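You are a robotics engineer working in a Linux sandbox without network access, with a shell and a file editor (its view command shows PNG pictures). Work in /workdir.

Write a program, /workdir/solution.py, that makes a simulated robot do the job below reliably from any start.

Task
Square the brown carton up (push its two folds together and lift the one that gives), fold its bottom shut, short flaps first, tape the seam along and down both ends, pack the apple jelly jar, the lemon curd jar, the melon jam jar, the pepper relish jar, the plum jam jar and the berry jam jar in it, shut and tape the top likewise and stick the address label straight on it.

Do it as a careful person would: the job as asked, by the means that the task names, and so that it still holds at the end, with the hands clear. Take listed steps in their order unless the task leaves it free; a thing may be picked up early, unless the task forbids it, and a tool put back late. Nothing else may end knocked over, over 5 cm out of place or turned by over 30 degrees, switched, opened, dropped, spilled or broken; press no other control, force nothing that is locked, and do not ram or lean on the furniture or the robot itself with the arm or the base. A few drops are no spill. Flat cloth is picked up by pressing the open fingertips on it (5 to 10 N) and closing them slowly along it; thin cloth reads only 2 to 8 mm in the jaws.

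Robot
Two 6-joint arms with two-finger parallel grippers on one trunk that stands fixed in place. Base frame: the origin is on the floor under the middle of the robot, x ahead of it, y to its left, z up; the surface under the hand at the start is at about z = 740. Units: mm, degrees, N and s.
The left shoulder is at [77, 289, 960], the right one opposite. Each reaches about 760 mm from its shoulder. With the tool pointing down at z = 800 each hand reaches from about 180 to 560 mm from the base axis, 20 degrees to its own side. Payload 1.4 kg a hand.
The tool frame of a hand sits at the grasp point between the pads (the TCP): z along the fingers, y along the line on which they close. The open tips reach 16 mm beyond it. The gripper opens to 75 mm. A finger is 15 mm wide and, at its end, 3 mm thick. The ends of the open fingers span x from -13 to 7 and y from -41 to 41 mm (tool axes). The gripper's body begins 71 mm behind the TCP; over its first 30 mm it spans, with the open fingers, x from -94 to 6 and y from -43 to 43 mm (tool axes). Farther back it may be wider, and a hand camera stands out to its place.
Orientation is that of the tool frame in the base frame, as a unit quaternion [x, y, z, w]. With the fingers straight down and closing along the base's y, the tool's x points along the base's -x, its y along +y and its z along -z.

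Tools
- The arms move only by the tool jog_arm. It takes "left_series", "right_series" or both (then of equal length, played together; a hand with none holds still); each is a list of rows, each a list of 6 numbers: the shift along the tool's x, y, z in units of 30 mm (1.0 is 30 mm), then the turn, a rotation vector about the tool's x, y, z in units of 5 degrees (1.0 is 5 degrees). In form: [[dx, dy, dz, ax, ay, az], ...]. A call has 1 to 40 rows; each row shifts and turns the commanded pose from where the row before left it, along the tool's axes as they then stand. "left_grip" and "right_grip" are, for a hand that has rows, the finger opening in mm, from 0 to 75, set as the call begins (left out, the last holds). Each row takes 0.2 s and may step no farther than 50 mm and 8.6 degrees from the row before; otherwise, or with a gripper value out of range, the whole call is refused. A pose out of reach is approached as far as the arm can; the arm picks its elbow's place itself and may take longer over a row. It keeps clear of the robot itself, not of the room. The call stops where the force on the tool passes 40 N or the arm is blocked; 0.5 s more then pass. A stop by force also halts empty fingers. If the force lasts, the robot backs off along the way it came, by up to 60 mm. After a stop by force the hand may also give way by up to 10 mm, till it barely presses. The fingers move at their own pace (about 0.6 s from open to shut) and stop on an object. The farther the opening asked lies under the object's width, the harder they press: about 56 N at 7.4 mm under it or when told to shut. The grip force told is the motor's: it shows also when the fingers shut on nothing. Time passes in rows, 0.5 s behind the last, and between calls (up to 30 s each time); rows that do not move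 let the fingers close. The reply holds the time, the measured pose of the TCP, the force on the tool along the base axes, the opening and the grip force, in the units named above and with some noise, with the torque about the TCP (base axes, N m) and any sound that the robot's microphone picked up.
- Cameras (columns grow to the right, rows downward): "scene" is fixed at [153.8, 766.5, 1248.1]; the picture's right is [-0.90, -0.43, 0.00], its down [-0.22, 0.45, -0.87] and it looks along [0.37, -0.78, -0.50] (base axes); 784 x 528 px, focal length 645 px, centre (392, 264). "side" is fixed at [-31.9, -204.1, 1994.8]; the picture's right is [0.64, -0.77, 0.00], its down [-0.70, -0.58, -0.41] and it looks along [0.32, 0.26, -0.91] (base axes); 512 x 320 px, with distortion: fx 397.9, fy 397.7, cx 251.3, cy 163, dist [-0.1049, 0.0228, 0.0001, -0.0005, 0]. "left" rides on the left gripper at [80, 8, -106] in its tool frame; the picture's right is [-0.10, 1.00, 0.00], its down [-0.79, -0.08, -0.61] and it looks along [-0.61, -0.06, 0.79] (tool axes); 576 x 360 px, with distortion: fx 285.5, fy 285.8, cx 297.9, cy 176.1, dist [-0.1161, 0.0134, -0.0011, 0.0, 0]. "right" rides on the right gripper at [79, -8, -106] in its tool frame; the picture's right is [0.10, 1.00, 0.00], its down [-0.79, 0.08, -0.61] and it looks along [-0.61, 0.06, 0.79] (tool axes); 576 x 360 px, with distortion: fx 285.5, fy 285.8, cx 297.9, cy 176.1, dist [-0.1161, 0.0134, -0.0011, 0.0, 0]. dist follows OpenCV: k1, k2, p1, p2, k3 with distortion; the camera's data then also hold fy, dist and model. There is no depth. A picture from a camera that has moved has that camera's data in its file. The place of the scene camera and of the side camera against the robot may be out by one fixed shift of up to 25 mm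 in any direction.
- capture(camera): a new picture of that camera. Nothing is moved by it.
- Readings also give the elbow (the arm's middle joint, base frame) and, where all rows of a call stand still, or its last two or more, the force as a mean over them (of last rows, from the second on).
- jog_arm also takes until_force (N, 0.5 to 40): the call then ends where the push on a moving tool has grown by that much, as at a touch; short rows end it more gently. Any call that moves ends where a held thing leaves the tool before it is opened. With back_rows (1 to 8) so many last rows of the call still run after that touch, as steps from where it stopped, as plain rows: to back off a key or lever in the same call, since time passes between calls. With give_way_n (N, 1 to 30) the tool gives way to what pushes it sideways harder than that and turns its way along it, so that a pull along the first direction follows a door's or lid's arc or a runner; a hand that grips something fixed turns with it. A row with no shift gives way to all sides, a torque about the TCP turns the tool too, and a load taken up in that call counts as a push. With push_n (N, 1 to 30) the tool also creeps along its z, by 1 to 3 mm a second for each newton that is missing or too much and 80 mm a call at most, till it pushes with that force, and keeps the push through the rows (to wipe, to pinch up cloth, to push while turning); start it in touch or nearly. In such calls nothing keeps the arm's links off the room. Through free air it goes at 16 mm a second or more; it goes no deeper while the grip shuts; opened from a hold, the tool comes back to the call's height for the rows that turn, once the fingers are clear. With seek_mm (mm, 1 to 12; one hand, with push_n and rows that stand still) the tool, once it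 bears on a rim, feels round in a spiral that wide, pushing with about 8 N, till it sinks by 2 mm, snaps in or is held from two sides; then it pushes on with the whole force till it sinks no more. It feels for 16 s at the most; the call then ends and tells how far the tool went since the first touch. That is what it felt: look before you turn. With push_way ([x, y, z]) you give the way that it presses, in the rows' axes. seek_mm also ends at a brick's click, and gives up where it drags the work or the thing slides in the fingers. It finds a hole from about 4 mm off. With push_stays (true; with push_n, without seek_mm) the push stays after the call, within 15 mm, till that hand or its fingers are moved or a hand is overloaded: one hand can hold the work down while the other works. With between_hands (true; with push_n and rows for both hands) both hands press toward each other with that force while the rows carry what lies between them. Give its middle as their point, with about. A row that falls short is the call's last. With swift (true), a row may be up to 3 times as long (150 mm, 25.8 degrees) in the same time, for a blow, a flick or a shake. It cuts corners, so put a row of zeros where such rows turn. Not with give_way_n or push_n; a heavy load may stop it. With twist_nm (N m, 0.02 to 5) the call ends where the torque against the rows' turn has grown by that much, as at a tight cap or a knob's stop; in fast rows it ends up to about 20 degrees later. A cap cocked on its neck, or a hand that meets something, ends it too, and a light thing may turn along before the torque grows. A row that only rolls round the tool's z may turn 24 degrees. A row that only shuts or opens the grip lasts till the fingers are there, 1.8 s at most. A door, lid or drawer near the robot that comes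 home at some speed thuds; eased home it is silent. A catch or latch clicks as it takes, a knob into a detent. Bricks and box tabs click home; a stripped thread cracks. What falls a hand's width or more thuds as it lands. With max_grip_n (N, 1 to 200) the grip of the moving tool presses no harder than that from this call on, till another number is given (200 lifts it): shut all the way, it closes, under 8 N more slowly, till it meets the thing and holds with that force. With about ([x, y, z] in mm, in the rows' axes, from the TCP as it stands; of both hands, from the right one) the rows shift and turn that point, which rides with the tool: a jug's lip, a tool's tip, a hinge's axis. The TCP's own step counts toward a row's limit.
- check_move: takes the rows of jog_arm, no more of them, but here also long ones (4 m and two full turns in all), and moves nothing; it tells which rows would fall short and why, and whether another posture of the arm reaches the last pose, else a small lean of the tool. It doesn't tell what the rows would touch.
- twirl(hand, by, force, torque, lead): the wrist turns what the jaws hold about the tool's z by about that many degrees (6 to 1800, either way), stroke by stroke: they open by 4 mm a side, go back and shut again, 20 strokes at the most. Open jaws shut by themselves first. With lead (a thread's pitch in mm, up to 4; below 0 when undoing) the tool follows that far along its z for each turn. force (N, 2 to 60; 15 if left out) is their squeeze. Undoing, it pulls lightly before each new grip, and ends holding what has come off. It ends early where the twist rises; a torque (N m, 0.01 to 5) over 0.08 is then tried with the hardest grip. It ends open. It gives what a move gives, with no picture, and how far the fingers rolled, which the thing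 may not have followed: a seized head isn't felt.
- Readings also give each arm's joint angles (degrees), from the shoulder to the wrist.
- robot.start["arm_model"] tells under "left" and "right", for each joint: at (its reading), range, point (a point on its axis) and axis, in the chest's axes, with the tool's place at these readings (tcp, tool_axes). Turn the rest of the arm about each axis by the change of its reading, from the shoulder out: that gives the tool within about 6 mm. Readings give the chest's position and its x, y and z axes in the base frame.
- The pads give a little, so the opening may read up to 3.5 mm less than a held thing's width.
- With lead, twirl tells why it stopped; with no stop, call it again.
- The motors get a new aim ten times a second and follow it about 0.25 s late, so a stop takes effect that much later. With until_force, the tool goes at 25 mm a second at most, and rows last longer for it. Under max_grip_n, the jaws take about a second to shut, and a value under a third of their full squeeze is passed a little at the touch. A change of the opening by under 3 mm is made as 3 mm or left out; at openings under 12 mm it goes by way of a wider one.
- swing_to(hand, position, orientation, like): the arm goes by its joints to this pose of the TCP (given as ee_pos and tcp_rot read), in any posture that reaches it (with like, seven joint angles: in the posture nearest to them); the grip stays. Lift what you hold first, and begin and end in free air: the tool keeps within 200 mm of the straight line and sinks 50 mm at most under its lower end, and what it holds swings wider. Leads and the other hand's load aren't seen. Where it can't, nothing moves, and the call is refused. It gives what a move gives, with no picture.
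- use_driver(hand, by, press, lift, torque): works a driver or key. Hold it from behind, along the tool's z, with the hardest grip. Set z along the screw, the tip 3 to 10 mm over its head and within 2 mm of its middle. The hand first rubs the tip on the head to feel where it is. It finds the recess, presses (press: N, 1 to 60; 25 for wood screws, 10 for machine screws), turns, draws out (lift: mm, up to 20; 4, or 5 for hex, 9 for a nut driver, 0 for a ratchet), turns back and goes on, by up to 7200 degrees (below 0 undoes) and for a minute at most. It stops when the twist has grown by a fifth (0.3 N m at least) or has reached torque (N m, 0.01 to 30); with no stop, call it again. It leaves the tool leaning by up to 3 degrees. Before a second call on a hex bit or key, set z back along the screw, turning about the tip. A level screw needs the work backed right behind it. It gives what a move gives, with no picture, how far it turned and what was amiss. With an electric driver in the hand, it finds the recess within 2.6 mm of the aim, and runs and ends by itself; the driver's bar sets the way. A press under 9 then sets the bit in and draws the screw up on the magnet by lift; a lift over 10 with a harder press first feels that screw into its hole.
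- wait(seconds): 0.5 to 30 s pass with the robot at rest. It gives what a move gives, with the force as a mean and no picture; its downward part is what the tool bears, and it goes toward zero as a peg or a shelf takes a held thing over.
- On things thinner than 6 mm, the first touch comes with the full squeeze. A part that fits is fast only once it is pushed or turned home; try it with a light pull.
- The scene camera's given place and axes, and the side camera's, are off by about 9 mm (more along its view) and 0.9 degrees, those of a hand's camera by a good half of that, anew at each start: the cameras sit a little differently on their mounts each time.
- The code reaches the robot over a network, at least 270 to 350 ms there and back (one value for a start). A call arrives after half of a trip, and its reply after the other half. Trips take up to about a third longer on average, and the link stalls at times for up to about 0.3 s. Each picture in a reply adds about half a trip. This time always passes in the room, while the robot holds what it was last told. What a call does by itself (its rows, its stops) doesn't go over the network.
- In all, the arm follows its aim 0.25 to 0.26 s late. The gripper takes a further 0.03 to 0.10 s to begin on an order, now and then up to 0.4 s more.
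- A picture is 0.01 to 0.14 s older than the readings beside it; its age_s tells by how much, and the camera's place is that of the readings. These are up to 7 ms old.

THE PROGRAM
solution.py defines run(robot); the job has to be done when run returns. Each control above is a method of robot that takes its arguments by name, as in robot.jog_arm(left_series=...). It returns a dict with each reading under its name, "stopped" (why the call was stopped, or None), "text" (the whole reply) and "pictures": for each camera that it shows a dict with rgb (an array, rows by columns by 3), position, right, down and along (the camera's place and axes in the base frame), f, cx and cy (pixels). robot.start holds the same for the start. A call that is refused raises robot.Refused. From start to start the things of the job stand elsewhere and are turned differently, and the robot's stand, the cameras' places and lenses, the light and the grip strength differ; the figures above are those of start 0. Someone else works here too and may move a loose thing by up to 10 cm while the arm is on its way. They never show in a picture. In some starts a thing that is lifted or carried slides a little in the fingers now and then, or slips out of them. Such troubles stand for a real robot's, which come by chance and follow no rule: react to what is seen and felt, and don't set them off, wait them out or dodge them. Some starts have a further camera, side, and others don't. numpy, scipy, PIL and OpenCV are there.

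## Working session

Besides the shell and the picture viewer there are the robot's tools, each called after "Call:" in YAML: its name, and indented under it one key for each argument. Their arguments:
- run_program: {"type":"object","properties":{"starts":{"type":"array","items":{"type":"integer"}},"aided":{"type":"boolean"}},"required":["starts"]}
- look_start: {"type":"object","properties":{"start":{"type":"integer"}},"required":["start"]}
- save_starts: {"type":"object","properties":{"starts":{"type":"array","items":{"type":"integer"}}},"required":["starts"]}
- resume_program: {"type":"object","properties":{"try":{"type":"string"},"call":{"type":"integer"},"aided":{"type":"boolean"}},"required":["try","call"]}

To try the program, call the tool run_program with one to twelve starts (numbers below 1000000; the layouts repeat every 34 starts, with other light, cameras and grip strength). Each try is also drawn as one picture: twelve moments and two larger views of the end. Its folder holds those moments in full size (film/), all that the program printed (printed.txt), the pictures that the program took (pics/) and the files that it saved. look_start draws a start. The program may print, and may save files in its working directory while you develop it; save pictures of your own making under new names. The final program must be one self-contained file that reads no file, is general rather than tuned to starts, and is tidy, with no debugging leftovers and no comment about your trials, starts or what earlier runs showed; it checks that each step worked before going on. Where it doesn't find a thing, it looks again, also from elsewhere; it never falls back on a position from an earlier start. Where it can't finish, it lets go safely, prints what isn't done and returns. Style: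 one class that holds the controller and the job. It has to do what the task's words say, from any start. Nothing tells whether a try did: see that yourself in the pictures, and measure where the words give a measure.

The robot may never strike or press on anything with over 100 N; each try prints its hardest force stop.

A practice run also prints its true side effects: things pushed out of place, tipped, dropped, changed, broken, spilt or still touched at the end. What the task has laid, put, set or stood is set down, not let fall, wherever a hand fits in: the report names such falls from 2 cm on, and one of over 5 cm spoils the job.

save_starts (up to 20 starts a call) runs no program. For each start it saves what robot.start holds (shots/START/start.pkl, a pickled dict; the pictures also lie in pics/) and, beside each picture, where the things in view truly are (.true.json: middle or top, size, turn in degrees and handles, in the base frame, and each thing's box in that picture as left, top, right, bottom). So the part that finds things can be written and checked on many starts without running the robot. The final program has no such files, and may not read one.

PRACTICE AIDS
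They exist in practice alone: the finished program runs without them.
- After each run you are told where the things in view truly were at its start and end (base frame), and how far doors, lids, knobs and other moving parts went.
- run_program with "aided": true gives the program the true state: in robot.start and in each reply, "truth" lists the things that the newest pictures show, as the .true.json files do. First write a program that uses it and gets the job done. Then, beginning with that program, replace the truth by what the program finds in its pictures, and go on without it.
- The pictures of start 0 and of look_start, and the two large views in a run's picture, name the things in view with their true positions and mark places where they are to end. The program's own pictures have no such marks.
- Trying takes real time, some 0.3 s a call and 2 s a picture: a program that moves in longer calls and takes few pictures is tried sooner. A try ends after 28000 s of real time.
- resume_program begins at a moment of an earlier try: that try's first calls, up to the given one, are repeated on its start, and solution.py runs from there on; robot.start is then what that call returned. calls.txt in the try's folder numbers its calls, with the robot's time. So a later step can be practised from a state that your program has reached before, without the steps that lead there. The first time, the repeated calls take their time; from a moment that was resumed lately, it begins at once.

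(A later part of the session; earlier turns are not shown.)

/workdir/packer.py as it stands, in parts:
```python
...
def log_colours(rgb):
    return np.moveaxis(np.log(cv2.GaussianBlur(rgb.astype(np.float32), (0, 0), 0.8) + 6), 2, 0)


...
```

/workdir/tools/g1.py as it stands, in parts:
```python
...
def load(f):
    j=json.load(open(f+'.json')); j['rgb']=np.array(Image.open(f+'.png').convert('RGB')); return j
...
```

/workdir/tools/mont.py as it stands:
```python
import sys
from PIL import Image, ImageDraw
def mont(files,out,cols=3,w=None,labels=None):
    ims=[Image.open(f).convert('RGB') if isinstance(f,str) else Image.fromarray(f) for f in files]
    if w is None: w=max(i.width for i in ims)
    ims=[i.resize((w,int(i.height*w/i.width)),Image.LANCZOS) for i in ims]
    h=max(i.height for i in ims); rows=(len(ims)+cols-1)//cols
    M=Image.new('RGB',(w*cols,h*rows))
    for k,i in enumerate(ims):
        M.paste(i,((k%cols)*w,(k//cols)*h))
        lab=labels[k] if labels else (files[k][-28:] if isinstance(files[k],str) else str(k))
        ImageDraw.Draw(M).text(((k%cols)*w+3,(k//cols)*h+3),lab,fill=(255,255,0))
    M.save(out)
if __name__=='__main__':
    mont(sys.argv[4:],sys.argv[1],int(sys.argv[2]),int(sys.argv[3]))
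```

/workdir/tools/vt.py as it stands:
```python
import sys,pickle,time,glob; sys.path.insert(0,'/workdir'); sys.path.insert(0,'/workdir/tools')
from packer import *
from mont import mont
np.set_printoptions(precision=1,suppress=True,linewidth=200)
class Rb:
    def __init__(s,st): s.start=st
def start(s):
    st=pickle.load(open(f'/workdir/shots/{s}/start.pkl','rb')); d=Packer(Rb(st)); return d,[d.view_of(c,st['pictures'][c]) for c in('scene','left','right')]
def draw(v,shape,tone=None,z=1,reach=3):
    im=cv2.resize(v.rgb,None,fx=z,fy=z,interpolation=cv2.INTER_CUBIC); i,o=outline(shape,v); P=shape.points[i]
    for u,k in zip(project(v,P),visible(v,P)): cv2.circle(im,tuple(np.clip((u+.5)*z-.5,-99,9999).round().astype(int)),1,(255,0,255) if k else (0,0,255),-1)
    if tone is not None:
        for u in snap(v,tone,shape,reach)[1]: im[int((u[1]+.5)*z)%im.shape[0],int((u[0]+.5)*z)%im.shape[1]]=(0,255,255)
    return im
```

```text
truly, at the end (base frame, mm): brown carton middle [516.0, 95.0, 742.0], turned 179.0 degrees; apple jelly jar middle [354.0, -93.0, 761.0], turned 80.0 degrees; brown carton inside top [517.0, 140.0, 818.0], turned 179.0 degrees; lemon curd jar middle [352.0, -270.0, 761.0], turned 134.0 degrees; melon jam jar middle [500.0, -171.0, 761.0], turned -93.0 degrees; pepper relish jar middle [456.0, -274.0, 761.0], turned 7.0 degrees; plum jam jar middle [578.0, -195.0, 761.0], turned -97.0 degrees; berry jam jar middle [712.0, -138.0, 761.0], turned 117.0 degrees; address label middle [662.0, -253.0, 815.0], turned -93.0 degrees; brown carton back bottom flap middle [369.0, 188.0, 751.0], turned to 0.0 degrees (shut 90.0, open 0.0); brown carton right bottom flap middle [338.0, 184.0, 744.0], turned to -0.0 degrees (shut 90.0, open 0.0); red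 tape gun middle [560.0, 319.0, 769.0], turned 18.0 degrees; brown carton back wall middle [366.0, 99.0, 751.0], turned to 178.0 degrees (shut 90.0, open 0.0); brown carton front bottom flap middle [518.0, 184.0, 742.0], turned to 0.0 degrees (shut 90.0, open 0.0); brown carton left bottom flap middle [548.0, 179.0, 748.0], turned to 0.0 degrees (shut 90.0, open 0.0); brown carton right top flap middle [334.0, 15.0, 744.0], turned to -0.0 degrees (shut 90.0, open 0.0)
truly, parts that move: brown carton right top flap turns from 90 (shut) to 0 (open) degrees: -0 at the start, -0 to -0 on the way, -0 at the end; brown carton right wall turns from 90 (shut) to 0 (open) degrees: 2 at the start, 2 to 2 on the way, 2 at the end; brown carton back top flap turns from 90 (shut) to 0 (open) degrees: 0 at the start, 0 to 0 on the way, 0 at the end; brown carton back wall turns from 90 (shut) to 0 (open) degrees: 178 at the start, 178 to 178 on the way, 178 at the end; brown carton right bottom flap turns from 90 (shut) to 0 (open) degrees: -0 at the start, -0 to -0 on the way, -0 at the end; brown carton back bottom flap turns from 90 (shut) to 0 (open) degrees: 0 at the start, 0 to 0 on the way, 0 at the end; brown carton front top flap turns from 90 (shut) to 0 (open) degrees: 0 at the start, 0 to 0 on the way, 0 at the end; brown carton front bottom flap turns from 90 (shut) to 0 (open) degrees: 0 at the start, 0 to 0 on the way, 0 at the end

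start 8: the program ran to its end; ended at 145 s after 64 calls; force stops 0; side effects: none; picture: runs/082_start8/film.png
truly, at the start (base frame, mm): brown carton middle [528.0, 275.0, 742.0], turned -81.0 degrees; apple jelly jar middle [580.0, -108.0, 761.0], turned -119.0 degrees; brown carton inside top [484.0, 268.0, 818.0], turned -81.0 degrees; lemon curd jar middle [454.0, -175.0, 761.0], turned 12.0 degrees; melon jam jar middle [386.0, 103.0, 761.0], turned -103.0 degrees; pepper relish jar middle [482.0, -20.0, 761.0], turned 174.0 degrees; plum jam jar middle [669.0, -25.0, 761.0], turned 115.0 degrees; berry jam jar middle [576.0, -16.0, 761.0], turned 29.0 degrees; address label middle [755.0, -114.0, 815.0], turned -94.0 degrees; brown carton back bottom flap middle [464.0, 113.0, 751.0], turned to 0.0 degrees (shut 90.0, open 0.0); brown carton front bottom flap middle [440.0, 261.0, 742.0], turned to 0.0 degrees (shut 90.0, open 0.0); brown carton right bottom flap middle [473.0, 84.0, 744.0], turned to -0.0 degrees (shut 90.0, open 0.0); brown carton left bottom flap middle [439.0, 291.0, 748.0], turned to 0.0 degrees (shut 90.0, open 0.0); brown carton back wall middle [552.0, 127.0, 751.0], turned to 178.0 degrees (shut 90.0, open 0.0); brown carton right wall middle [557.0, 97.0, 744.0], turned to 2.0 degrees (shut 90.0, open 0.0); brown carton left wall middle [523.0, 305.0, 748.0], turned to 2.0 degrees (shut 90.0, open 0.0)
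truly, at the end (base frame, mm): brown carton middle [528.0, 275.0, 742.0], turned -81.0 degrees; apple jelly jar middle [580.0, -108.0, 761.0], turned -119.0 degrees; brown carton inside top [484.0, 268.0, 818.0], turned -81.0 degrees; lemon curd jar middle [454.0, -175.0, 761.0], turned 12.0 degrees; melon jam jar middle [386.0, 103.0, 761.0], turned -103.0 degrees; pepper relish jar middle [482.0, -20.0, 761.0], turned 174.0 degrees; plum jam jar middle [669.0, -25.0, 761.0], turned 115.0 degrees; berry jam jar middle [576.0, -16.0, 761.0], turned 29.0 degrees; address label middle [755.0, -114.0, 815.0], turned -94.0 degrees; brown carton left bottom flap middle [439.0, 291.0, 748.0], turned to 0.0 degrees (shut 90.0, open 0.0); brown carton front bottom flap middle [440.0, 261.0, 742.0], turned to 0.0 degrees (shut 90.0, open 0.0); brown carton left wall middle [523.0, 305.0, 748.0], turned to 2.0 degrees (shut 90.0, open 0.0); brown carton left top flap middle [607.0, 318.0, 748.0], turned to 0.0 degrees (shut 90.0, open 0.0); brown carton back bottom flap middle [464.0, 113.0, 751.0], turned to 0.0 degrees (shut 90.0, open 0.0); red tape gun middle [577.0, 491.0, 769.0], turned 10.0 degrees; brown carton front top flap middle [615.0, 289.0, 742.0], turned to 0.0 degrees (shut 90.0, open 0.0)
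truly, parts that move: brown carton back bottom flap turns from 90 (shut) to 0 (open) degrees: 0 at the start, 0 to 0 on the way, 0 at the end; brown carton front bottom flap turns from 90 (shut) to 0 (open) degrees: 0 at the start, 0 to 0 on the way, 0 at the end; brown carton right bottom flap turns from 90 (shut) to 0 (open) degrees: -0 at the start, -0 to -0 on the way, -0 at the end; brown carton left bottom flap turns from 90 (shut) to 0 (open) degrees: 0 at the start, 0 to 0 on the way, 0 at the end; brown carton back wall turns from 90 (shut) to 0 (open) degrees: 178 at the start, 178 to 178 on the way, 178 at the end; brown carton right wall turns from 90 (shut) to 0 (open) degrees: 2 at the start, 2 to 2 on the way, 2 at the end; brown carton left wall turns from 90 (shut) to 0 (open) degrees: 2 at the start, 2 to 2 on the way, 2 at the end; brown carton left top flap turns from 90 (shut) to 0 (open) degrees: 0 at the start, 0 to 0 on the way, 0 at the end

start 9: the program ran to its end; ended at 166 s after 65 calls; force stops 0; side effects: none; picture: runs/082_start9/film.png
truly, at the start (base frame, mm): brown carton middle [474.0, 281.0, 742.0], turned -88.0 degrees; apple jelly jar middle [761.0, 94.0, 761.0], turned 24.0 degrees; brown carton inside top [430.0, 280.0, 818.0], turned -88.0 degrees; lemon curd jar middle [412.0, -126.0, 761.0], turned -149.0 degrees; melon jam jar middle [499.0, -52.0, 761.0], turned -175.0 degrees; pepper relish jar middle [639.0, -183.0, 761.0], turned -137.0 degrees; plum jam jar middle [592.0, -25.0, 761.0], turned -124.0 degrees; berry jam jar middle [374.0, -40.0, 761.0], turned -108.0 degrees; address label middle [733.0, -96.0, 815.0], turned -88.0 degrees; brown carton back bottom flap middle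 [390.0, 128.0, 751.0], turned to 0.0 degrees (shut 90.0, open 0.0); brown carton right bottom flap middle [395.0, 98.0, 744.0], turned to -0.0 degrees (shut 90.0, open 0.0); brown carton back wall middle [479.0, 131.0, 751.0], turned to 178.0 degrees (shut 90.0, open 0.0); brown carton front bottom flap middle [385.0, 278.0, 742.0], turned to 0.0 degrees (shut 90.0, open 0.0); brown carton left bottom flap middle [388.0, 308.0, 748.0], turned to 0.0 degrees (shut 90.0, open 0.0); brown carton left wall middle [473.0, 311.0, 748.0], turned to 2.0 degrees (shut 90.0, open 0.0); brown carton back top flap middle [568.0, 134.0, 751.0], turned to 0.0 degrees (shut 90.0, open 0.0)
truly, at the end (base frame, mm): brown carton middle [474.0, 281.0, 742.0], turned -88.0 degrees; apple jelly jar middle [761.0, 94.0, 761.0], turned 24.0 degrees; brown carton inside top [430.0, 280.0, 818.0], turned -88.0 degrees; lemon curd jar middle [412.0, -126.0, 761.0], turned -149.0 degrees; melon jam jar middle [499.0, -52.0, 761.0], turned -175.0 degrees; pepper relish jar middle [639.0, -183.0, 761.0], turned -137.0 degrees; plum jam jar middle [592.0, -25.0, 761.0], turned -124.0 degrees; berry jam jar middle [374.0, -40.0, 761.0], turned -108.0 degrees; address label middle [733.0, -96.0, 815.0], turned -88.0 degrees; brown carton left bottom flap middle [388.0, 308.0, 748.0], turned to 0.0 degrees (shut 90.0, open 0.0); brown carton front bottom flap middle [385.0, 278.0, 742.0], turned to 0.0 degrees (shut 90.0, open 0.0); brown carton left wall middle [473.0, 311.0, 748.0], turned to 2.0 degrees (shut 90.0, open 0.0); brown carton left top flap middle [558.0, 314.0, 748.0], turned to 0.0 degrees (shut 90.0, open 0.0); brown carton back bottom flap middle [390.0, 128.0, 751.0], turned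 to 0.0 degrees (shut 90.0, open 0.0); brown carton front top flap middle [563.0, 284.0, 742.0], turned to 0.0 degrees (shut 90.0, open 0.0); brown carton back wall middle [479.0, 131.0, 751.0], turned to 178.0 degrees (shut 90.0, open 0.0)
truly, parts that move: brown carton back bottom flap turns from 90 (shut) to 0 (open) degrees: 0 at the start, 0 to 0 on the way, 0 at the end; brown carton right bottom flap turns from 90 (shut) to 0 (open) degrees: -0 at the start, -0 to -0 on the way, -0 at the end; brown carton back wall turns from 90 (shut) to 0 (open) degrees: 178 at the start, 178 to 178 on the way, 178 at the end; brown carton front bottom flap turns from 90 (shut) to 0 (open) degrees: 0 at the start, 0 to 0 on the way, 0 at the end; brown carton left bottom flap turns from 90 (shut) to 0 (open) degrees: 0 at the start, 0 to 0 on the way, 0 at the end; brown carton left wall turns from 90 (shut) to 0 (open) degrees: 2 at the start, 2 to 2 on the way, 2 at the end; brown carton back top flap turns from 90 (shut) to 0 (open) degrees: 0 at the start, 0 to 0 on the way, 0 at the end; brown carton left top flap turns from 90 (shut) to 0 (open) degrees: 0 at the start, 0 to 0 on the way, 0 at the end

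start 10: the program ran to its end; ended at 155 s after 64 calls; force stops 0; side effects: none; picture: runs/082_start10/film.png
truly, at the start (base frame, mm): apple jelly jar middle [314.0, -122.0, 761.0], turned -96.0 degrees; brown carton inside top [409.0, 196.0, 818.0], turned -120.0 degrees; lemon curd jar middle [290.0, -282.0, 761.0], turned 146.0 degrees; melon jam jar middle [411.0, -156.0, 761.0], turned -77.0 degrees; pepper relish jar middle [381.0, -281.0, 761.0], turned 91.0 degrees; plum jam jar middle [500.0, -153.0, 761.0], turned -119.0 degrees; berry jam jar middle [497.0, -276.0, 761.0], turned 35.0 degrees; address label middle [600.0, -181.0, 815.0], turned -77.0 degrees; brown carton back bottom flap middle [295.0, 89.0, 751.0], turned to 0.0 degrees (shut 90.0, open 0.0); brown carton right bottom flap middle [284.0, 61.0, 744.0], turned to -0.0 degrees (shut 90.0, open 0.0); brown carton back wall middle [372.0, 44.0, 751.0], turned to 178.0 degrees (shut 90.0, open 0.0); brown carton right wall middle [357.0, 18.0, 744.0], turned to 2.0 degrees (shut 90.0, open 0.0); brown carton front bottom flap middle [371.0, 218.0, 742.0], turned to 0.0 degrees (shut 90.0, open 0.0); brown carton back top flap middle [449.0, -1.0, 751.0], turned to 0.0 degrees (shut 90.0, open 0.0); brown carton right top flap middle [430.0, -25.0, 744.0], turned to -0.0 degrees (shut 90.0, open 0.0); brown carton left bottom flap middle [390.0, 242.0, 748.0], turned to 0.0 degrees (shut 90.0, open 0.0)
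truly, at the end (base frame, mm): brown carton middle [448.0, 173.0, 742.0], turned -120.0 degrees; apple jelly jar middle [314.0, -122.0, 761.0], turned -96.0 degrees; brown carton inside top [409.0, 196.0, 818.0], turned -120.0 degrees; lemon curd jar middle [290.0, -282.0, 761.0], turned 146.0 degrees; melon jam jar middle [411.0, -156.0, 761.0], turned -77.0 degrees; pepper relish jar middle [381.0, -281.0, 761.0], turned 91.0 degrees; plum jam jar middle [500.0, -153.0, 761.0], turned -119.0 degrees; berry jam jar middle [497.0, -276.0, 761.0], turned 35.0 degrees; address label middle [600.0, -181.0, 815.0], turned -77.0 degrees; brown carton left bottom flap middle [390.0, 242.0, 748.0], turned to 0.0 degrees (shut 90.0, open 0.0); brown carton front bottom flap middle [371.0, 218.0, 742.0], turned to 0.0 degrees (shut 90.0, open 0.0); red tape gun middle [486.0, 380.0, 769.0], turned 5.0 degrees; brown carton left wall middle [463.0, 199.0, 748.0], turned to 2.0 degrees (shut 90.0, open 0.0); brown carton back bottom flap middle [295.0, 89.0, 751.0], turned to 0.0 degrees (shut 90.0, open 0.0); brown carton left top flap middle [536.0, 156.0, 748.0], turned to 0.0 degrees (shut 90.0, open 0.0); brown carton right bottom flap middle [284.0, 61.0, 744.0], turned to -0.0 degrees (shut 90.0, open 0.0)
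truly, parts that move: brown carton back bottom flap turns from 90 (shut) to 0 (open) degrees: 0 at the start, 0 to 0 on the way, 0 at the end; brown carton right bottom flap turns from 90 (shut) to 0 (open) degrees: -0 at the start, -0 to -0 on the way, -0 at the end; brown carton back wall turns from 90 (shut) to 0 (open) degrees: 178 at the start, 178 to 178 on the way, 178 at the end; brown carton right wall turns from 90 (shut) to 0 (open) degrees: 2 at the start, 2 to 2 on the way, 2 at the end; brown carton front bottom flap turns from 90 (shut) to 0 (open) degrees: 0 at the start, 0 to 0 on the way, 0 at the end; brown carton back top flap turns from 90 (shut) to 0 (open) degrees: 0 at the start, 0 to 0 on the way, 0 at the end; brown carton right top flap turns from 90 (shut) to 0 (open) degrees: -0 at the start, -0 to -0 on the way, -0 at the end; brown carton left bottom flap turns from 90 (shut) to 0 (open) degrees: 0 at the start, 0 to 0 on the way, 0 at the end

start 13: the program ran to its end; ended at 169 s after 65 calls; force stops 0; side effects: none; picture: runs/082_start13/film.png
truly, at the start (base frame, mm): brown carton middle [505.0, 239.0, 742.0], turned -126.0 degrees; apple jelly jar middle [523.0, -91.0, 761.0], turned -99.0 degrees; brown carton inside top [469.0, 266.0, 818.0], turned -126.0 degrees; lemon curd jar middle [316.0, -167.0, 761.0], turned 134.0 degrees; melon jam jar middle [368.0, -53.0, 761.0], turned -84.0 degrees; pepper relish jar middle [404.0, -157.0, 761.0], turned -46.0 degrees; plum jam jar middle [694.0, 64.0, 761.0], turned -57.0 degrees; berry jam jar middle [485.0, -170.0, 761.0], turned -86.0 degrees; address label middle [637.0, -102.0, 815.0], turned -64.0 degrees; brown carton back bottom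 flap middle [345.0, 170.0, 751.0], turned to 0.0 degrees (shut 90.0, open 0.0); brown carton right bottom flap middle [330.0, 144.0, 744.0], turned to -0.0 degrees (shut 90.0, open 0.0); brown carton back wall middle [417.0, 118.0, 751.0], turned to 178.0 degrees (shut 90.0, open 0.0); brown carton right wall middle [399.0, 93.0, 744.0], turned to 2.0 degrees (shut 90.0, open 0.0); brown carton front bottom flap middle [433.0, 292.0, 742.0], turned to 0.0 degrees (shut 90.0, open 0.0); brown carton left bottom flap middle [454.0, 314.0, 748.0], turned to 0.0 degrees (shut 90.0, open 0.0); brown carton back top flap middle [489.0, 66.0, 751.0], turned to 0.0 degrees (shut 90.0, open 0.0)
truly, at the end (base frame, mm): brown carton middle [505.0, 239.0, 742.0], turned -126.0 degrees; apple jelly jar middle [523.0, -91.0, 761.0], turned -99.0 degrees; brown carton inside top [469.0, 266.0, 818.0], turned -126.0 degrees; lemon curd jar middle [316.0, -167.0, 761.0], turned 134.0 degrees; melon jam jar middle [368.0, -53.0, 761.0], turned -84.0 degrees; pepper relish jar middle [404.0, -157.0, 761.0], turned -46.0 degrees; plum jam jar middle [694.0, 64.0, 761.0], turned -57.0 degrees; berry jam jar middle [485.0, -170.0, 761.0], turned -86.0 degrees; address label middle [637.0, -102.0, 815.0], turned -64.0 degrees; brown carton left bottom flap middle [454.0, 314.0, 748.0], turned to 0.0 degrees (shut 90.0, open 0.0); brown carton front bottom flap middle [433.0, 292.0, 742.0], turned to 0.0 degrees (shut 90.0, open 0.0); brown carton back bottom flap middle [345.0, 170.0, 751.0], turned to 0.0 degrees (shut 90.0, open 0.0); brown carton left wall middle [523.0, 264.0, 748.0], turned to 2.0 degrees (shut 90.0, open 0.0); brown carton right bottom flap middle [330.0, 144.0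, 744.0], turned to -0.0 degrees (shut 90.0, open 0.0); red tape gun middle [554.0, 448.0, 769.0], turned 5.0 degrees; brown carton back wall middle [417.0, 118.0, 751.0], turned to 178.0 degrees (shut 90.0, open 0.0)
truly, parts that move: brown carton back bottom flap turns from 90 (shut) to 0 (open) degrees: 0 at the start, 0 to 0 on the way, 0 at the end; brown carton right bottom flap turns from 90 (shut) to 0 (open) degrees: -0 at the start, -0 to -0 on the way, -0 at the end; brown carton back wall turns from 90 (shut) to 0 (open) degrees: 178 at the start, 178 to 178 on the way, 178 at the end; brown carton right wall turns from 90 (shut) to 0 (open) degrees: 2 at the start, 2 to 2 on the way, 2 at the end; brown carton front bottom flap turns from 90 (shut) to 0 (open) degrees: 0 at the start, 0 to 0 on the way, 0 at the end; brown carton left bottom flap turns from 90 (shut) to 0 (open) degrees: 0 at the start, 0 to 0 on the way, 0 at the end; brown carton back top flap turns from 90 (shut) to 0 (open) degrees: 0 at the start, 0 to 0 on the way, 0 at the end; brown carton left wall turns from 90 (shut) to 0 (open) degrees: 2 at the start, 2 to 2 on the way, 2 at the end

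start 14: the program ran to its end; ended at 156 s after 64 calls; force stops 0; side effects: none; picture: runs/082_start14/film.png
truly, at the start (base frame, mm): apple jelly jar middle [362.0, -87.0, 761.0], turned -83.0 degrees; brown carton inside top [368.0, 224.0, 818.0], turned -66.0 degrees; lemon curd jar middle [404.0, -214.0, 761.0], turned -111.0 degrees; melon jam jar middle [506.0, -49.0, 761.0], turned -79.0 degrees; pepper relish jar middle [565.0, -132.0, 761.0], turned 32.0 degrees; plum jam jar middle [671.0, 26.0, 761.0], turned 173.0 degrees; berry jam jar middle [544.0, -216.0, 761.0], turned 103.0 degrees; address label middle [666.0, -154.0, 815.0], turned -72.0 degrees; brown carton back bottom flap middle [388.0, 69.0, 751.0], turned to 0.0 degrees (shut 90.0, open 0.0); brown carton front bottom flap middle [327.0, 206.0, 742.0], turned to 0.0 degrees (shut 90.0, open 0.0); brown carton left bottom flap middle [318.0, 236.0, 748.0], turned to 0.0 degrees (shut 90.0, open 0.0); brown carton right bottom flap middle [403.0, 43.0, 744.0], turned to -0.0 degrees (shut 90.0, open 0.0); brown carton back wall middle [469.0, 105.0, 751.0], turned to 178.0 degrees (shut 90.0, open 0.0); brown carton left wall middle [396.0, 270.0, 748.0], turned to 2.0 degrees (shut 90.0, open 0.0); brown carton right wall middle [481.0, 77.0, 744.0], turned to 2.0 degrees (shut 90.0, open 0.0); brown carton back top flap middle [550.0, 141.0, 751.0], turned to 0.0 degrees (shut 90.0, open 0.0)
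truly, at the end (base frame, mm): apple jelly jar middle [362.0, -87.0, 761.0], turned -83.0 degrees; brown carton inside top [368.0, 224.0, 818.0], turned -66.0 degrees; lemon curd jar middle [404.0, -214.0, 761.0], turned -111.0 degrees; melon jam jar middle [506.0, -49.0, 761.0], turned -79.0 degrees; pepper relish jar middle [565.0, -132.0, 761.0], turned 32.0 degrees; plum jam jar middle [671.0, 26.0, 761.0], turned 173.0 degrees; berry jam jar middle [544.0, -216.0, 761.0], turned 103.0 degrees; address label middle [666.0, -154.0, 815.0], turned -72.0 degrees; brown carton left wall middle [396.0, 270.0, 748.0], turned to 2.0 degrees (shut 90.0, open 0.0); brown carton left bottom flap middle [318.0, 236.0, 748.0], turned to 0.0 degrees (shut 90.0, open 0.0); brown carton front bottom flap middle [327.0, 206.0, 742.0], turned to 0.0 degrees (shut 90.0, open 0.0); brown carton left top flap middle [474.0, 304.0, 748.0], turned to 0.0 degrees (shut 90.0, open 0.0); brown carton front top flap middle [490.0, 278.0, 742.0], turned to 0.0 degrees (shut 90.0, open 0.0); brown carton back wall middle [469.0, 105.0, 751.0], turned to 178.0 degrees (shut 90.0, open 0.0); brown carton back bottom flap middle [388.0, 69.0, 751.0], turned to 0.0 degrees (shut 90.0, open 0.0); red tape gun middle [580.0, 451.0, 769.0], turned 3.0 degrees
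truly, parts that move: brown carton back bottom flap turns from 90 (shut) to 0 (open) degrees: 0 at the start, 0 to 0 on the way, 0 at the end; brown carton front bottom flap turns from 90 (shut) to 0 (open) degrees: 0 at the start, 0 to 0 on the way, 0 at the end; brown carton left bottom flap turns from 90 (shut) to 0 (open) degrees: 0 at the start, 0 to 0 on the way, 0 at the end; brown carton right bottom flap turns from 90 (shut) to 0 (open) degrees: -0 at the start, -0 to -0 on the way, -0 at the end; brown carton back wall turns from 90 (shut) to 0 (open) degrees: 178 at the start, 178 to 178 on the way, 178 at the end; brown carton left wall turns from 90 (shut) to 0 (open) degrees: 2 at the start, 2 to 2 on the way, 2 at the end; brown carton right wall turns from 90 (shut) to 0 (open) degrees: 2 at the start, 2 to 2 on the way, 2 at the end; brown carton back top flap turns from 90 (shut) to 0 (open) degrees: 0 at the start, 0 to 0 on the way, 0 at the end

start 19: the program ran to its end; ended at 149 s after 63 calls; force stops 0; side effects: none; picture: runs/082_start19/film.png
truly, at the start (base frame, mm): brown carton middle [470.0, 197.0, 742.0], turned 13.0 degrees; apple jelly jar middle [542.0, -150.0, 761.0], turned -168.0 degrees; brown carton inside top [481.0, 153.0, 818.0], turned 13.0 degrees; lemon curd jar middle [485.0, -62.0, 761.0], turned -92.0 degrees; melon jam jar middle [408.0, 4.0, 761.0], turned -99.0 degrees; pepper relish jar middle [370.0, -166.0, 761.0], turned -4.0 degrees; plum jam jar middle [640.0, 2.0, 761.0], turned -162.0 degrees; berry jam jar middle [324.0, -4.0, 761.0], turned 95.0 degrees; address label middle [665.0, -152.0, 815.0], turned -90.0 degrees; brown carton left bottom flap middle [461.0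, 107.0, 748.0], turned to 0.0 degrees (shut 90.0, open 0.0); brown carton left wall middle [441.0, 190.0, 748.0], turned to 2.0 degrees (shut 90.0, open 0.0); brown carton front bottom flap middle [491.0, 110.0, 742.0], turned to 0.0 degrees (shut 90.0, open 0.0); brown carton left top flap middle [422.0, 272.0, 748.0], turned to 0.0 degrees (shut 90.0, open 0.0); brown carton front top flap middle [450.0, 283.0, 742.0], turned to 0.0 degrees (shut 90.0, open 0.0); brown carton back bottom flap middle [637.0, 145.0, 751.0], turned to 0.0 degrees (shut 90.0, open 0.0); brown carton back wall middle [616.0, 231.0, 751.0], turned to 178.0 degrees (shut 90.0, open 0.0)
truly, at the end (base frame, mm): brown carton middle [470.0, 197.0, 742.0], turned 13.0 degrees; apple jelly jar middle [542.0, -150.0, 761.0], turned -168.0 degrees; brown carton inside top [481.0, 153.0, 818.0], turned 13.0 degrees; lemon curd jar middle [485.0, -62.0, 761.0], turned -92.0 degrees; melon jam jar middle [408.0, 4.0, 761.0], turned -99.0 degrees; pepper relish jar middle [370.0, -166.0, 761.0], turned -4.0 degrees; plum jam jar middle [640.0, 2.0, 761.0], turned -162.0 degrees; berry jam jar middle [324.0, -4.0, 761.0], turned 95.0 degrees; address label middle [665.0, -152.0, 815.0], turned -90.0 degrees; brown carton left top flap middle [422.0, 272.0, 748.0], turned to 0.0 degrees (shut 90.0, open 0.0); brown carton front top flap middle [450.0, 283.0, 742.0], turned to 0.0 degrees (shut 90.0, open 0.0); red tape gun middle [499.0, 433.0, 769.0], turned 0.0 degrees; brown carton left wall middle [441.0, 190.0, 748.0], turned to 2.0 degrees (shut 90.0, open 0.0); brown carton back top flap middle [596.0, 318.0, 751.0], turned to 0.0 degrees (shut 90.0, open 0.0); brown carton left bottom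 flap middle [461.0, 107.0, 748.0], turned to 0.0 degrees (shut 90.0, open 0.0); brown carton right top flap middle [626.0, 321.0, 744.0], turned to -0.0 degrees (shut 90.0, open 0.0)
truly, parts that move: brown carton left bottom flap turns from 90 (shut) to 0 (open) degrees: 0 at the start, 0 to 0 on the way, 0 at the end; brown carton left wall turns from 90 (shut) to 0 (open) degrees: 2 at the start, 2 to 2 on the way, 2 at the end; brown carton front bottom flap turns from 90 (shut) to 0 (open) degrees: 0 at the start, 0 to 0 on the way, 0 at the end; brown carton left top flap turns from 90 (shut) to 0 (open) degrees: 0 at the start, 0 to 0 on the way, 0 at the end; brown carton front top flap turns from 90 (shut) to 0 (open) degrees: 0 at the start, 0 to 0 on the way, 0 at the end; brown carton back bottom flap turns from 90 (shut) to 0 (open) degrees: 0 at the start, 0 to 0 on the way, 0 at the end; brown carton back wall turns from 90 (shut) to 0 (open) degrees: 178 at the start, 178 to 178 on the way, 178 at the end; brown carton back top flap turns from 90 (shut) to 0 (open) degrees: 0 at the start, 0 to 0 on the way, 0 at the end

start 23: the program ran to its end; ended at 161 s after 64 calls; force stops 0; side effects: none; picture: runs/082_start23/film.png
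truly, at the start (base frame, mm): brown carton middle [470.0, 207.0, 742.0], turned -81.0 degrees; apple jelly jar middle [314.0, -82.0, 761.0], turned -128.0 degrees; brown carton inside top [426.0, 200.0, 818.0], turned -81.0 degrees; lemon curd jar middle [284.0, -173.0, 761.0], turned 31.0 degrees; melon jam jar middle [397.0, -85.0, 761.0], turned -81.0 degrees; pepper relish jar middle [266.0, 100.0, 761.0], turned -178.0 degrees; plum jam jar middle [396.0, -183.0, 761.0], turned -80.0 degrees; berry jam jar middle [519.0, -74.0, 761.0], turned 129.0 degrees; address label middle [646.0, -161.0, 815.0], turned -89.0 degrees; brown carton front bottom flap middle [382.0, 193.0, 742.0], turned to 0.0 degrees (shut 90.0, open 0.0); brown carton left bottom flap middle [381.0, 224.0, 748.0], turned to 0.0 degrees (shut 90.0, open 0.0); brown carton back bottom flap middle [405.0, 45.0, 751.0], turned to 0.0 degrees (shut 90.0, open 0.0); brown carton left wall middle [465.0, 237.0, 748.0], turned to 2.0 degrees (shut 90.0, open 0.0); brown carton back wall middle [493.0, 59.0, 751.0], turned to 178.0 degrees (shut 90.0, open 0.0); brown carton left top flap middle [549.0, 250.0, 748.0], turned to 0.0 degrees (shut 90.0, open 0.0); brown carton front top flap middle [558.0, 221.0, 742.0], turned to 0.0 degrees (shut 90.0, open 0.0)
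truly, at the end (base frame, mm): brown carton middle [470.0, 207.0, 742.0], turned -81.0 degrees; apple jelly jar middle [314.0, -82.0, 761.0], turned -128.0 degrees; brown carton inside top [426.0, 200.0, 818.0], turned -81.0 degrees; lemon curd jar middle [284.0, -173.0, 761.0], turned 31.0 degrees; melon jam jar middle [397.0, -85.0, 761.0], turned -81.0 degrees; pepper relish jar middle [266.0, 100.0, 761.0], turned -178.0 degrees; plum jam jar middle [396.0, -183.0, 761.0], turned -80.0 degrees; berry jam jar middle [519.0, -74.0, 761.0], turned 129.0 degrees; address label middle [646.0, -161.0, 815.0], turned -89.0 degrees; brown carton right bottom flap middle [414.0, 16.0, 744.0], turned to -0.0 degrees (shut 90.0, open 0.0); red tape gun middle [436.0, 437.0, 769.0], turned 6.0 degrees
truly, parts that move: brown carton front bottom flap turns from 90 (shut) to 0 (open) degrees: 0 at the start, 0 to 0 on the way, 0 at the end; brown carton left bottom flap turns from 90 (shut) to 0 (open) degrees: 0 at the start, 0 to 0 on the way, 0 at the end; brown carton back bottom flap turns from 90 (shut) to 0 (open) degrees: 0 at the start, 0 to 0 on the way, 0 at the end; brown carton left wall turns from 90 (shut) to 0 (open) degrees: 2 at the start, 2 to 2 on the way, 2 at the end; brown carton back wall turns from 90 (shut) to 0 (open) degrees: 178 at the start, 178 to 178 on the way, 178 at the end; brown carton left top flap turns from 90 (shut) to 0 (open) degrees: 0 at the start, 0 to 0 on the way, 0 at the end; brown carton front top flap turns from 90 (shut) to 0 (open) degrees: 0 at the start, 0 to 0 on the way, 0 at the end; brown carton back top flap turns from 90 (shut) to 0 (open) degrees: 0 at the start, 0 to 0 on the way, 0 at the end

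start 27: the program ran to its end; ended at 159 s after 64 calls; force stops 0; side effects: none; picture: runs/082_start27/film.png
truly, at the start (base frame, mm): brown carton middle [450.0, 104.0, 742.0], turned 88.0 degrees; apple jelly jar middle [413.0, -56.0, 761.0], turned 150.0 degrees; brown carton inside top [494.0, 102.0, 818.0], turned 88.0 degrees; lemon curd jar middle [355.0, -156.0, 761.0], turned 151.0 degrees; melon jam jar middle [596.0, -39.0, 761.0], turned -21.0 degrees; pepper relish jar middle [462.0, -175.0, 761.0], turned -93.0 degrees; plum jam jar middle [500.0, -88.0, 761.0], turned 7.0 degrees; berry jam jar middle [565.0, -219.0, 761.0], turned -92.0 degrees; address label middle [646.0, -159.0, 815.0], turned -87.0 degrees; brown carton left top flap middle [364.0, 77.0, 748.0], turned to 0.0 degrees (shut 90.0, open 0.0); brown carton front top flap middle [361.0, 108.0, 742.0], turned to 0.0 degrees (shut 90.0, open 0.0); brown carton left wall middle [449.0, 74.0, 748.0], turned to 2.0 degrees (shut 90.0, open 0.0); brown carton back top flap middle [367.0, 257.0, 751.0], turned to 0.0 degrees (shut 90.0, open 0.0); brown carton right top flap middle [372.0, 287.0, 744.0], turned to -0.0 degrees (shut 90.0, open 0.0); brown carton back wall middle [456.0, 254.0, 751.0], turned to 178.0 degrees (shut 90.0, open 0.0); brown carton left bottom flap middle [533.0, 71.0, 748.0], turned to 0.0 degrees (shut 90.0, open 0.0)
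truly, at the end (base frame, mm): brown carton middle [450.0, 104.0, 742.0], turned 88.0 degrees; apple jelly jar middle [413.0, -56.0, 761.0], turned 150.0 degrees; brown carton inside top [494.0, 102.0, 818.0], turned 88.0 degrees; lemon curd jar middle [355.0, -156.0, 761.0], turned 151.0 degrees; melon jam jar middle [596.0, -39.0, 761.0], turned -21.0 degrees; pepper relish jar middle [462.0, -175.0, 761.0], turned -93.0 degrees; plum jam jar middle [500.0, -88.0, 761.0], turned 7.0 degrees; berry jam jar middle [565.0, -219.0, 761.0], turned -92.0 degrees; address label middle [646.0, -159.0, 815.0], turned -87.0 degrees; brown carton back top flap middle [367.0, 257.0, 751.0], turned to 0.0 degrees (shut 90.0, open 0.0); brown carton right top flap middle [372.0, 287.0, 744.0], turned to -0.0 degrees (shut 90.0, open 0.0); red tape gun middle [488.0, 428.0, 769.0], turned 6.0 degrees; brown carton back wall middle [456.0, 254.0, 751.0], turned to 178.0 degrees (shut 90.0, open 0.0)
truly, parts that move: brown carton left top flap turns from 90 (shut) to 0 (open) degrees: 0 at the start, 0 to 0 on the way, 0 at the end; brown carton front top flap turns from 90 (shut) to 0 (open) degrees: 0 at the start, 0 to 0 on the way, 0 at the end; brown carton left wall turns from 90 (shut) to 0 (open) degrees: 2 at the start, 2 to 2 on the way, 2 at the end; brown carton back top flap turns from 90 (shut) to 0 (open) degrees: 0 at the start, 0 to 0 on the way, 0 at the end; brown carton right top flap turns from 90 (shut) to 0 (open) degrees: -0 at the start, -0 to -0 on the way, -0 at the end; brown carton back wall turns from 90 (shut) to 0 (open) degrees: 178 at the start, 178 to 178 on the way, 178 at the end; brown carton left bottom flap turns from 90 (shut) to 0 (open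) degrees: 0 at the start, 0 to 0 on the way, 0 at the end; brown carton back bottom flap turns from 90 (shut) to 0 (open) degrees: 0 at the start, 0 to 0 on the way, 0 at the end
```

```bash
cd /workdir
cat >> tools/vt.py <<'E'
SS=(0,3,5,6,8,9,10,13,14,19,23,27)
def survey(s):
    D=pickle.load(open(f'/workdir/runs/082_start{s}/survey.pkl','rb')); d,_=start(s); T={t['name']:t for t in D['T0']}; T.update(D['T'])
    return d,D['V'],T
E
python - <<'E'
import sys; sys.path.insert(0,'/workdir/tools')
from vt import *
d,V,T=survey(6)
mont([v.rgb for v in V[3:]],'tmp/m.png',5,400)
E
```

```text
(no output)
```

View /workdir/tmp/m.png

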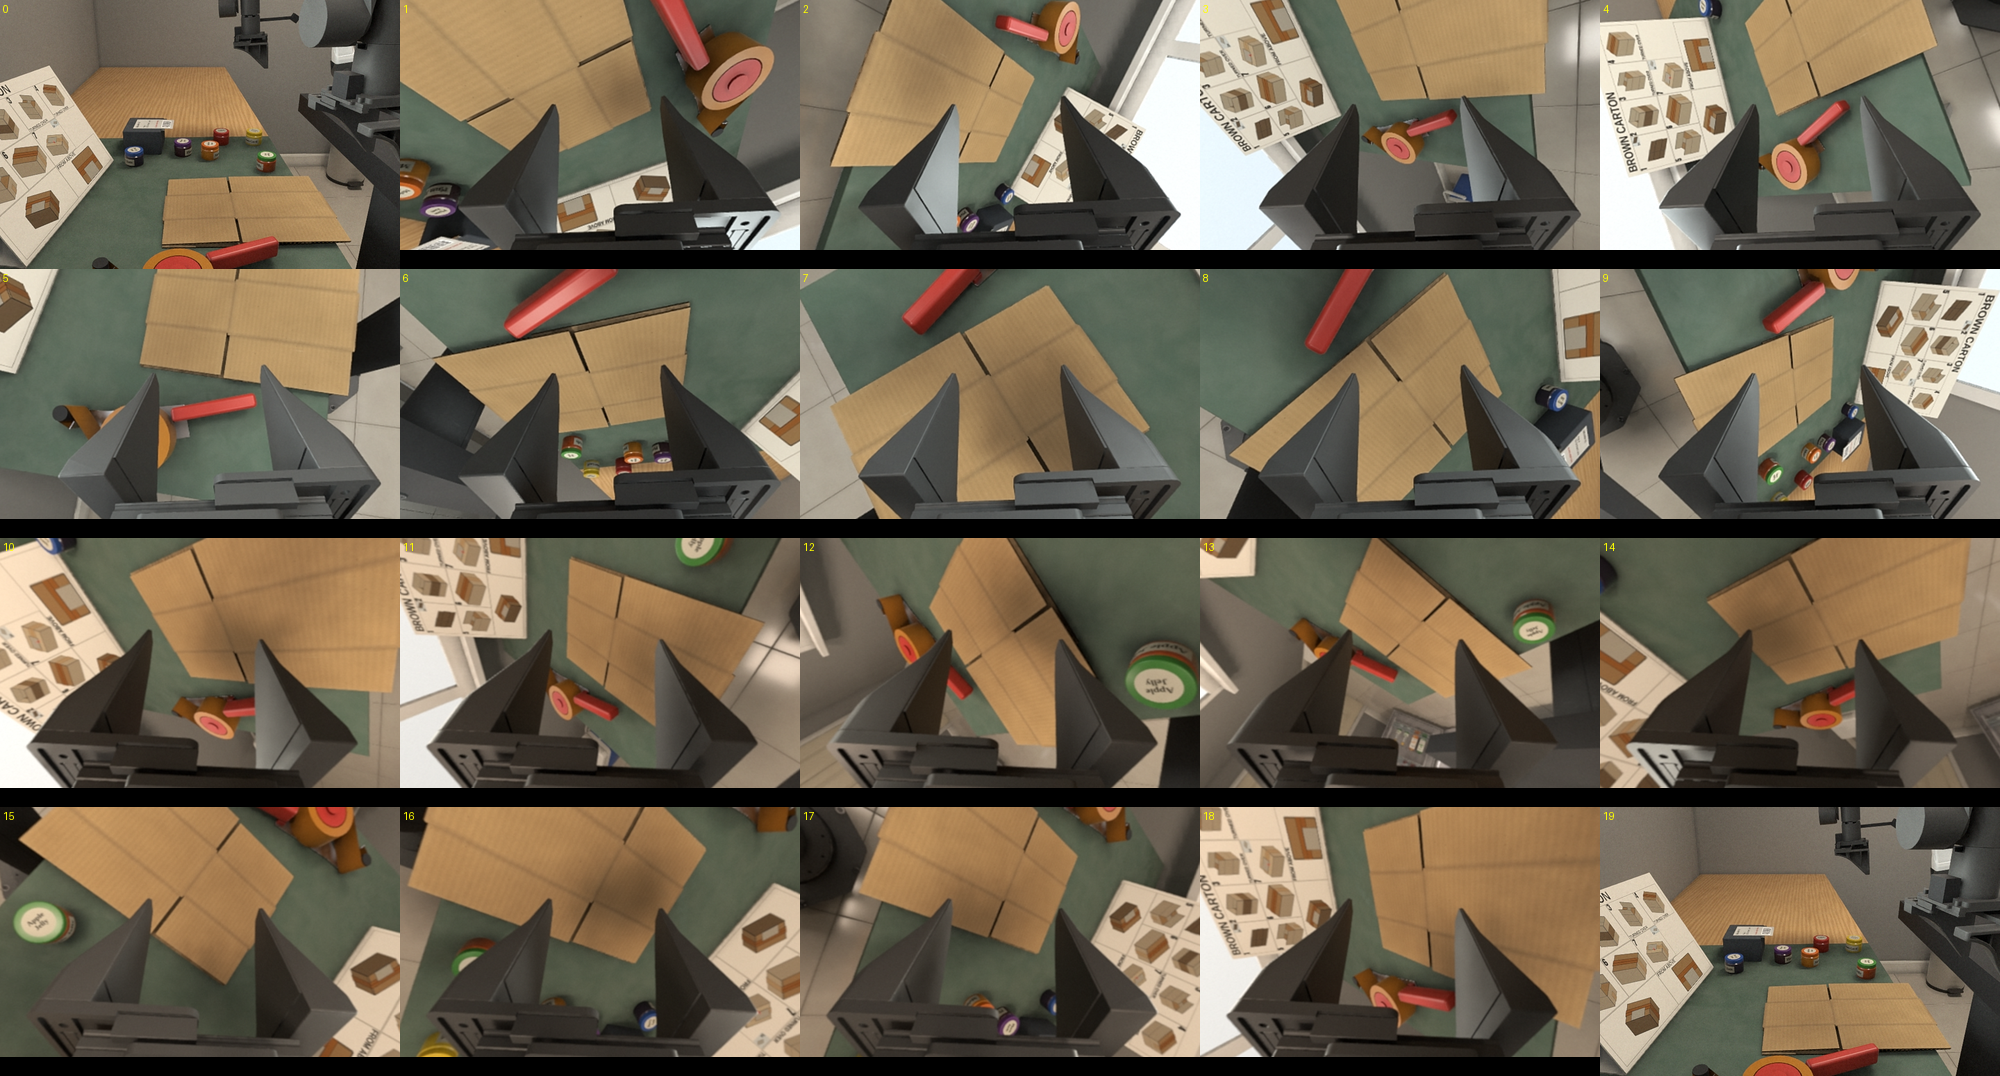

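```bash
cd /workdir; cat > tmp/v3.py <<'E'
import sys; sys.path.insert(0,'/workdir/tools')
from vt import *
def balance(rgb):
    colours=log_colours(rgb)[:,::4,::4].reshape(3,-1).T
    colours=colours[(colours.min(1)>3.3)&(colours.max(1)<5.4)]
    chroma=colours-colours.mean(1,keepdims=True); cast=np.zeros(3)
    for width in (0.15,0.1,0.08,0.08):
        cast=np.average(chroma,axis=0,weights=np.exp(-((chroma-cast)**2).sum(1)/(2*width**2)))
    return np.exp(-cast)
ims=[]
for s in SS:
    d,V,T=survey(s); o=[]
    for c in ('scene','left','right'):
        G=np.array([balance(v.rgb) for v in V if v.camera==c]); o.append(np.r_[G[0]*100,np.abs(G-G[0]).max()*100])
        if c!='scene':
            W=[np.clip(v.rgb*G[0],0,255) for v in V[4:] if v.camera==c]
            m=np.max([w[...,0]-w[...,2] for w in W],0); ims.append(np.clip(m[110:190,190:410]*2,0,255).astype(np.uint8))
    print(s,*o)
mont(ims,'tmp/m.png',4,440)
E
python tmp/v3.py
```

```text
0 [101.7  97.8 100.5   0.4] [100.7  97.5 101.8   2.4] [100.8  97.6 101.6   2.4]
3 [ 92.2  98.5 110.2   0.1] [ 95.8  97.  107.6   2.9] [ 90.8  99.5 110.7   2.8]
5 [ 97.3  96.7 106.2   0. ] [ 93.8  96.1 110.9   2.1] [ 92.8  97.9 110.1   2.9]
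6 [ 93.9  97.6 109.1   0.2] [ 98.3  95.9 106.    3.7] [ 91.8  96.  113.4   1.9]
8 [ 98.3  99.1 102.7   0.1] [ 97.2 100.  102.9   1.9] [ 94.   99.1 107.3   3.1]
9 [ 98.1  99.  103.    0.3] [101.8  97.  101.2   2.3] [ 97.2  99.2 103.7   2.6]
10 [ 94.6  99.7 106.    0.1] [ 98.6  96.4 105.2   3.4] [100.7  97.1 102.3   2.4]
13 [100.2  97.9 102.    0.1] [101.8  94.5 103.9   4.4] [101.4  98.2 100.4   2. ]
14 [ 96.8  98.5 104.8   0.2] [103.   97.9  99.2   2.5] [ 98.2  97.  105.    2. ]
19 [102.5  99.2  98.3   0. ] [103.8  95.7 100.7   4.4] [ 99.7  98.8 101.6   2.9]
23 [100.8  98.4 100.8   0.6] [105.1  96.3  98.8   5. ] [104.5  95.9  99.8   4.5]
27 [ 98.5  98.  103.6   0.9] [100.7  95.4 104.    3.4] [ 98.7  96.7 104.7   2.8]
```

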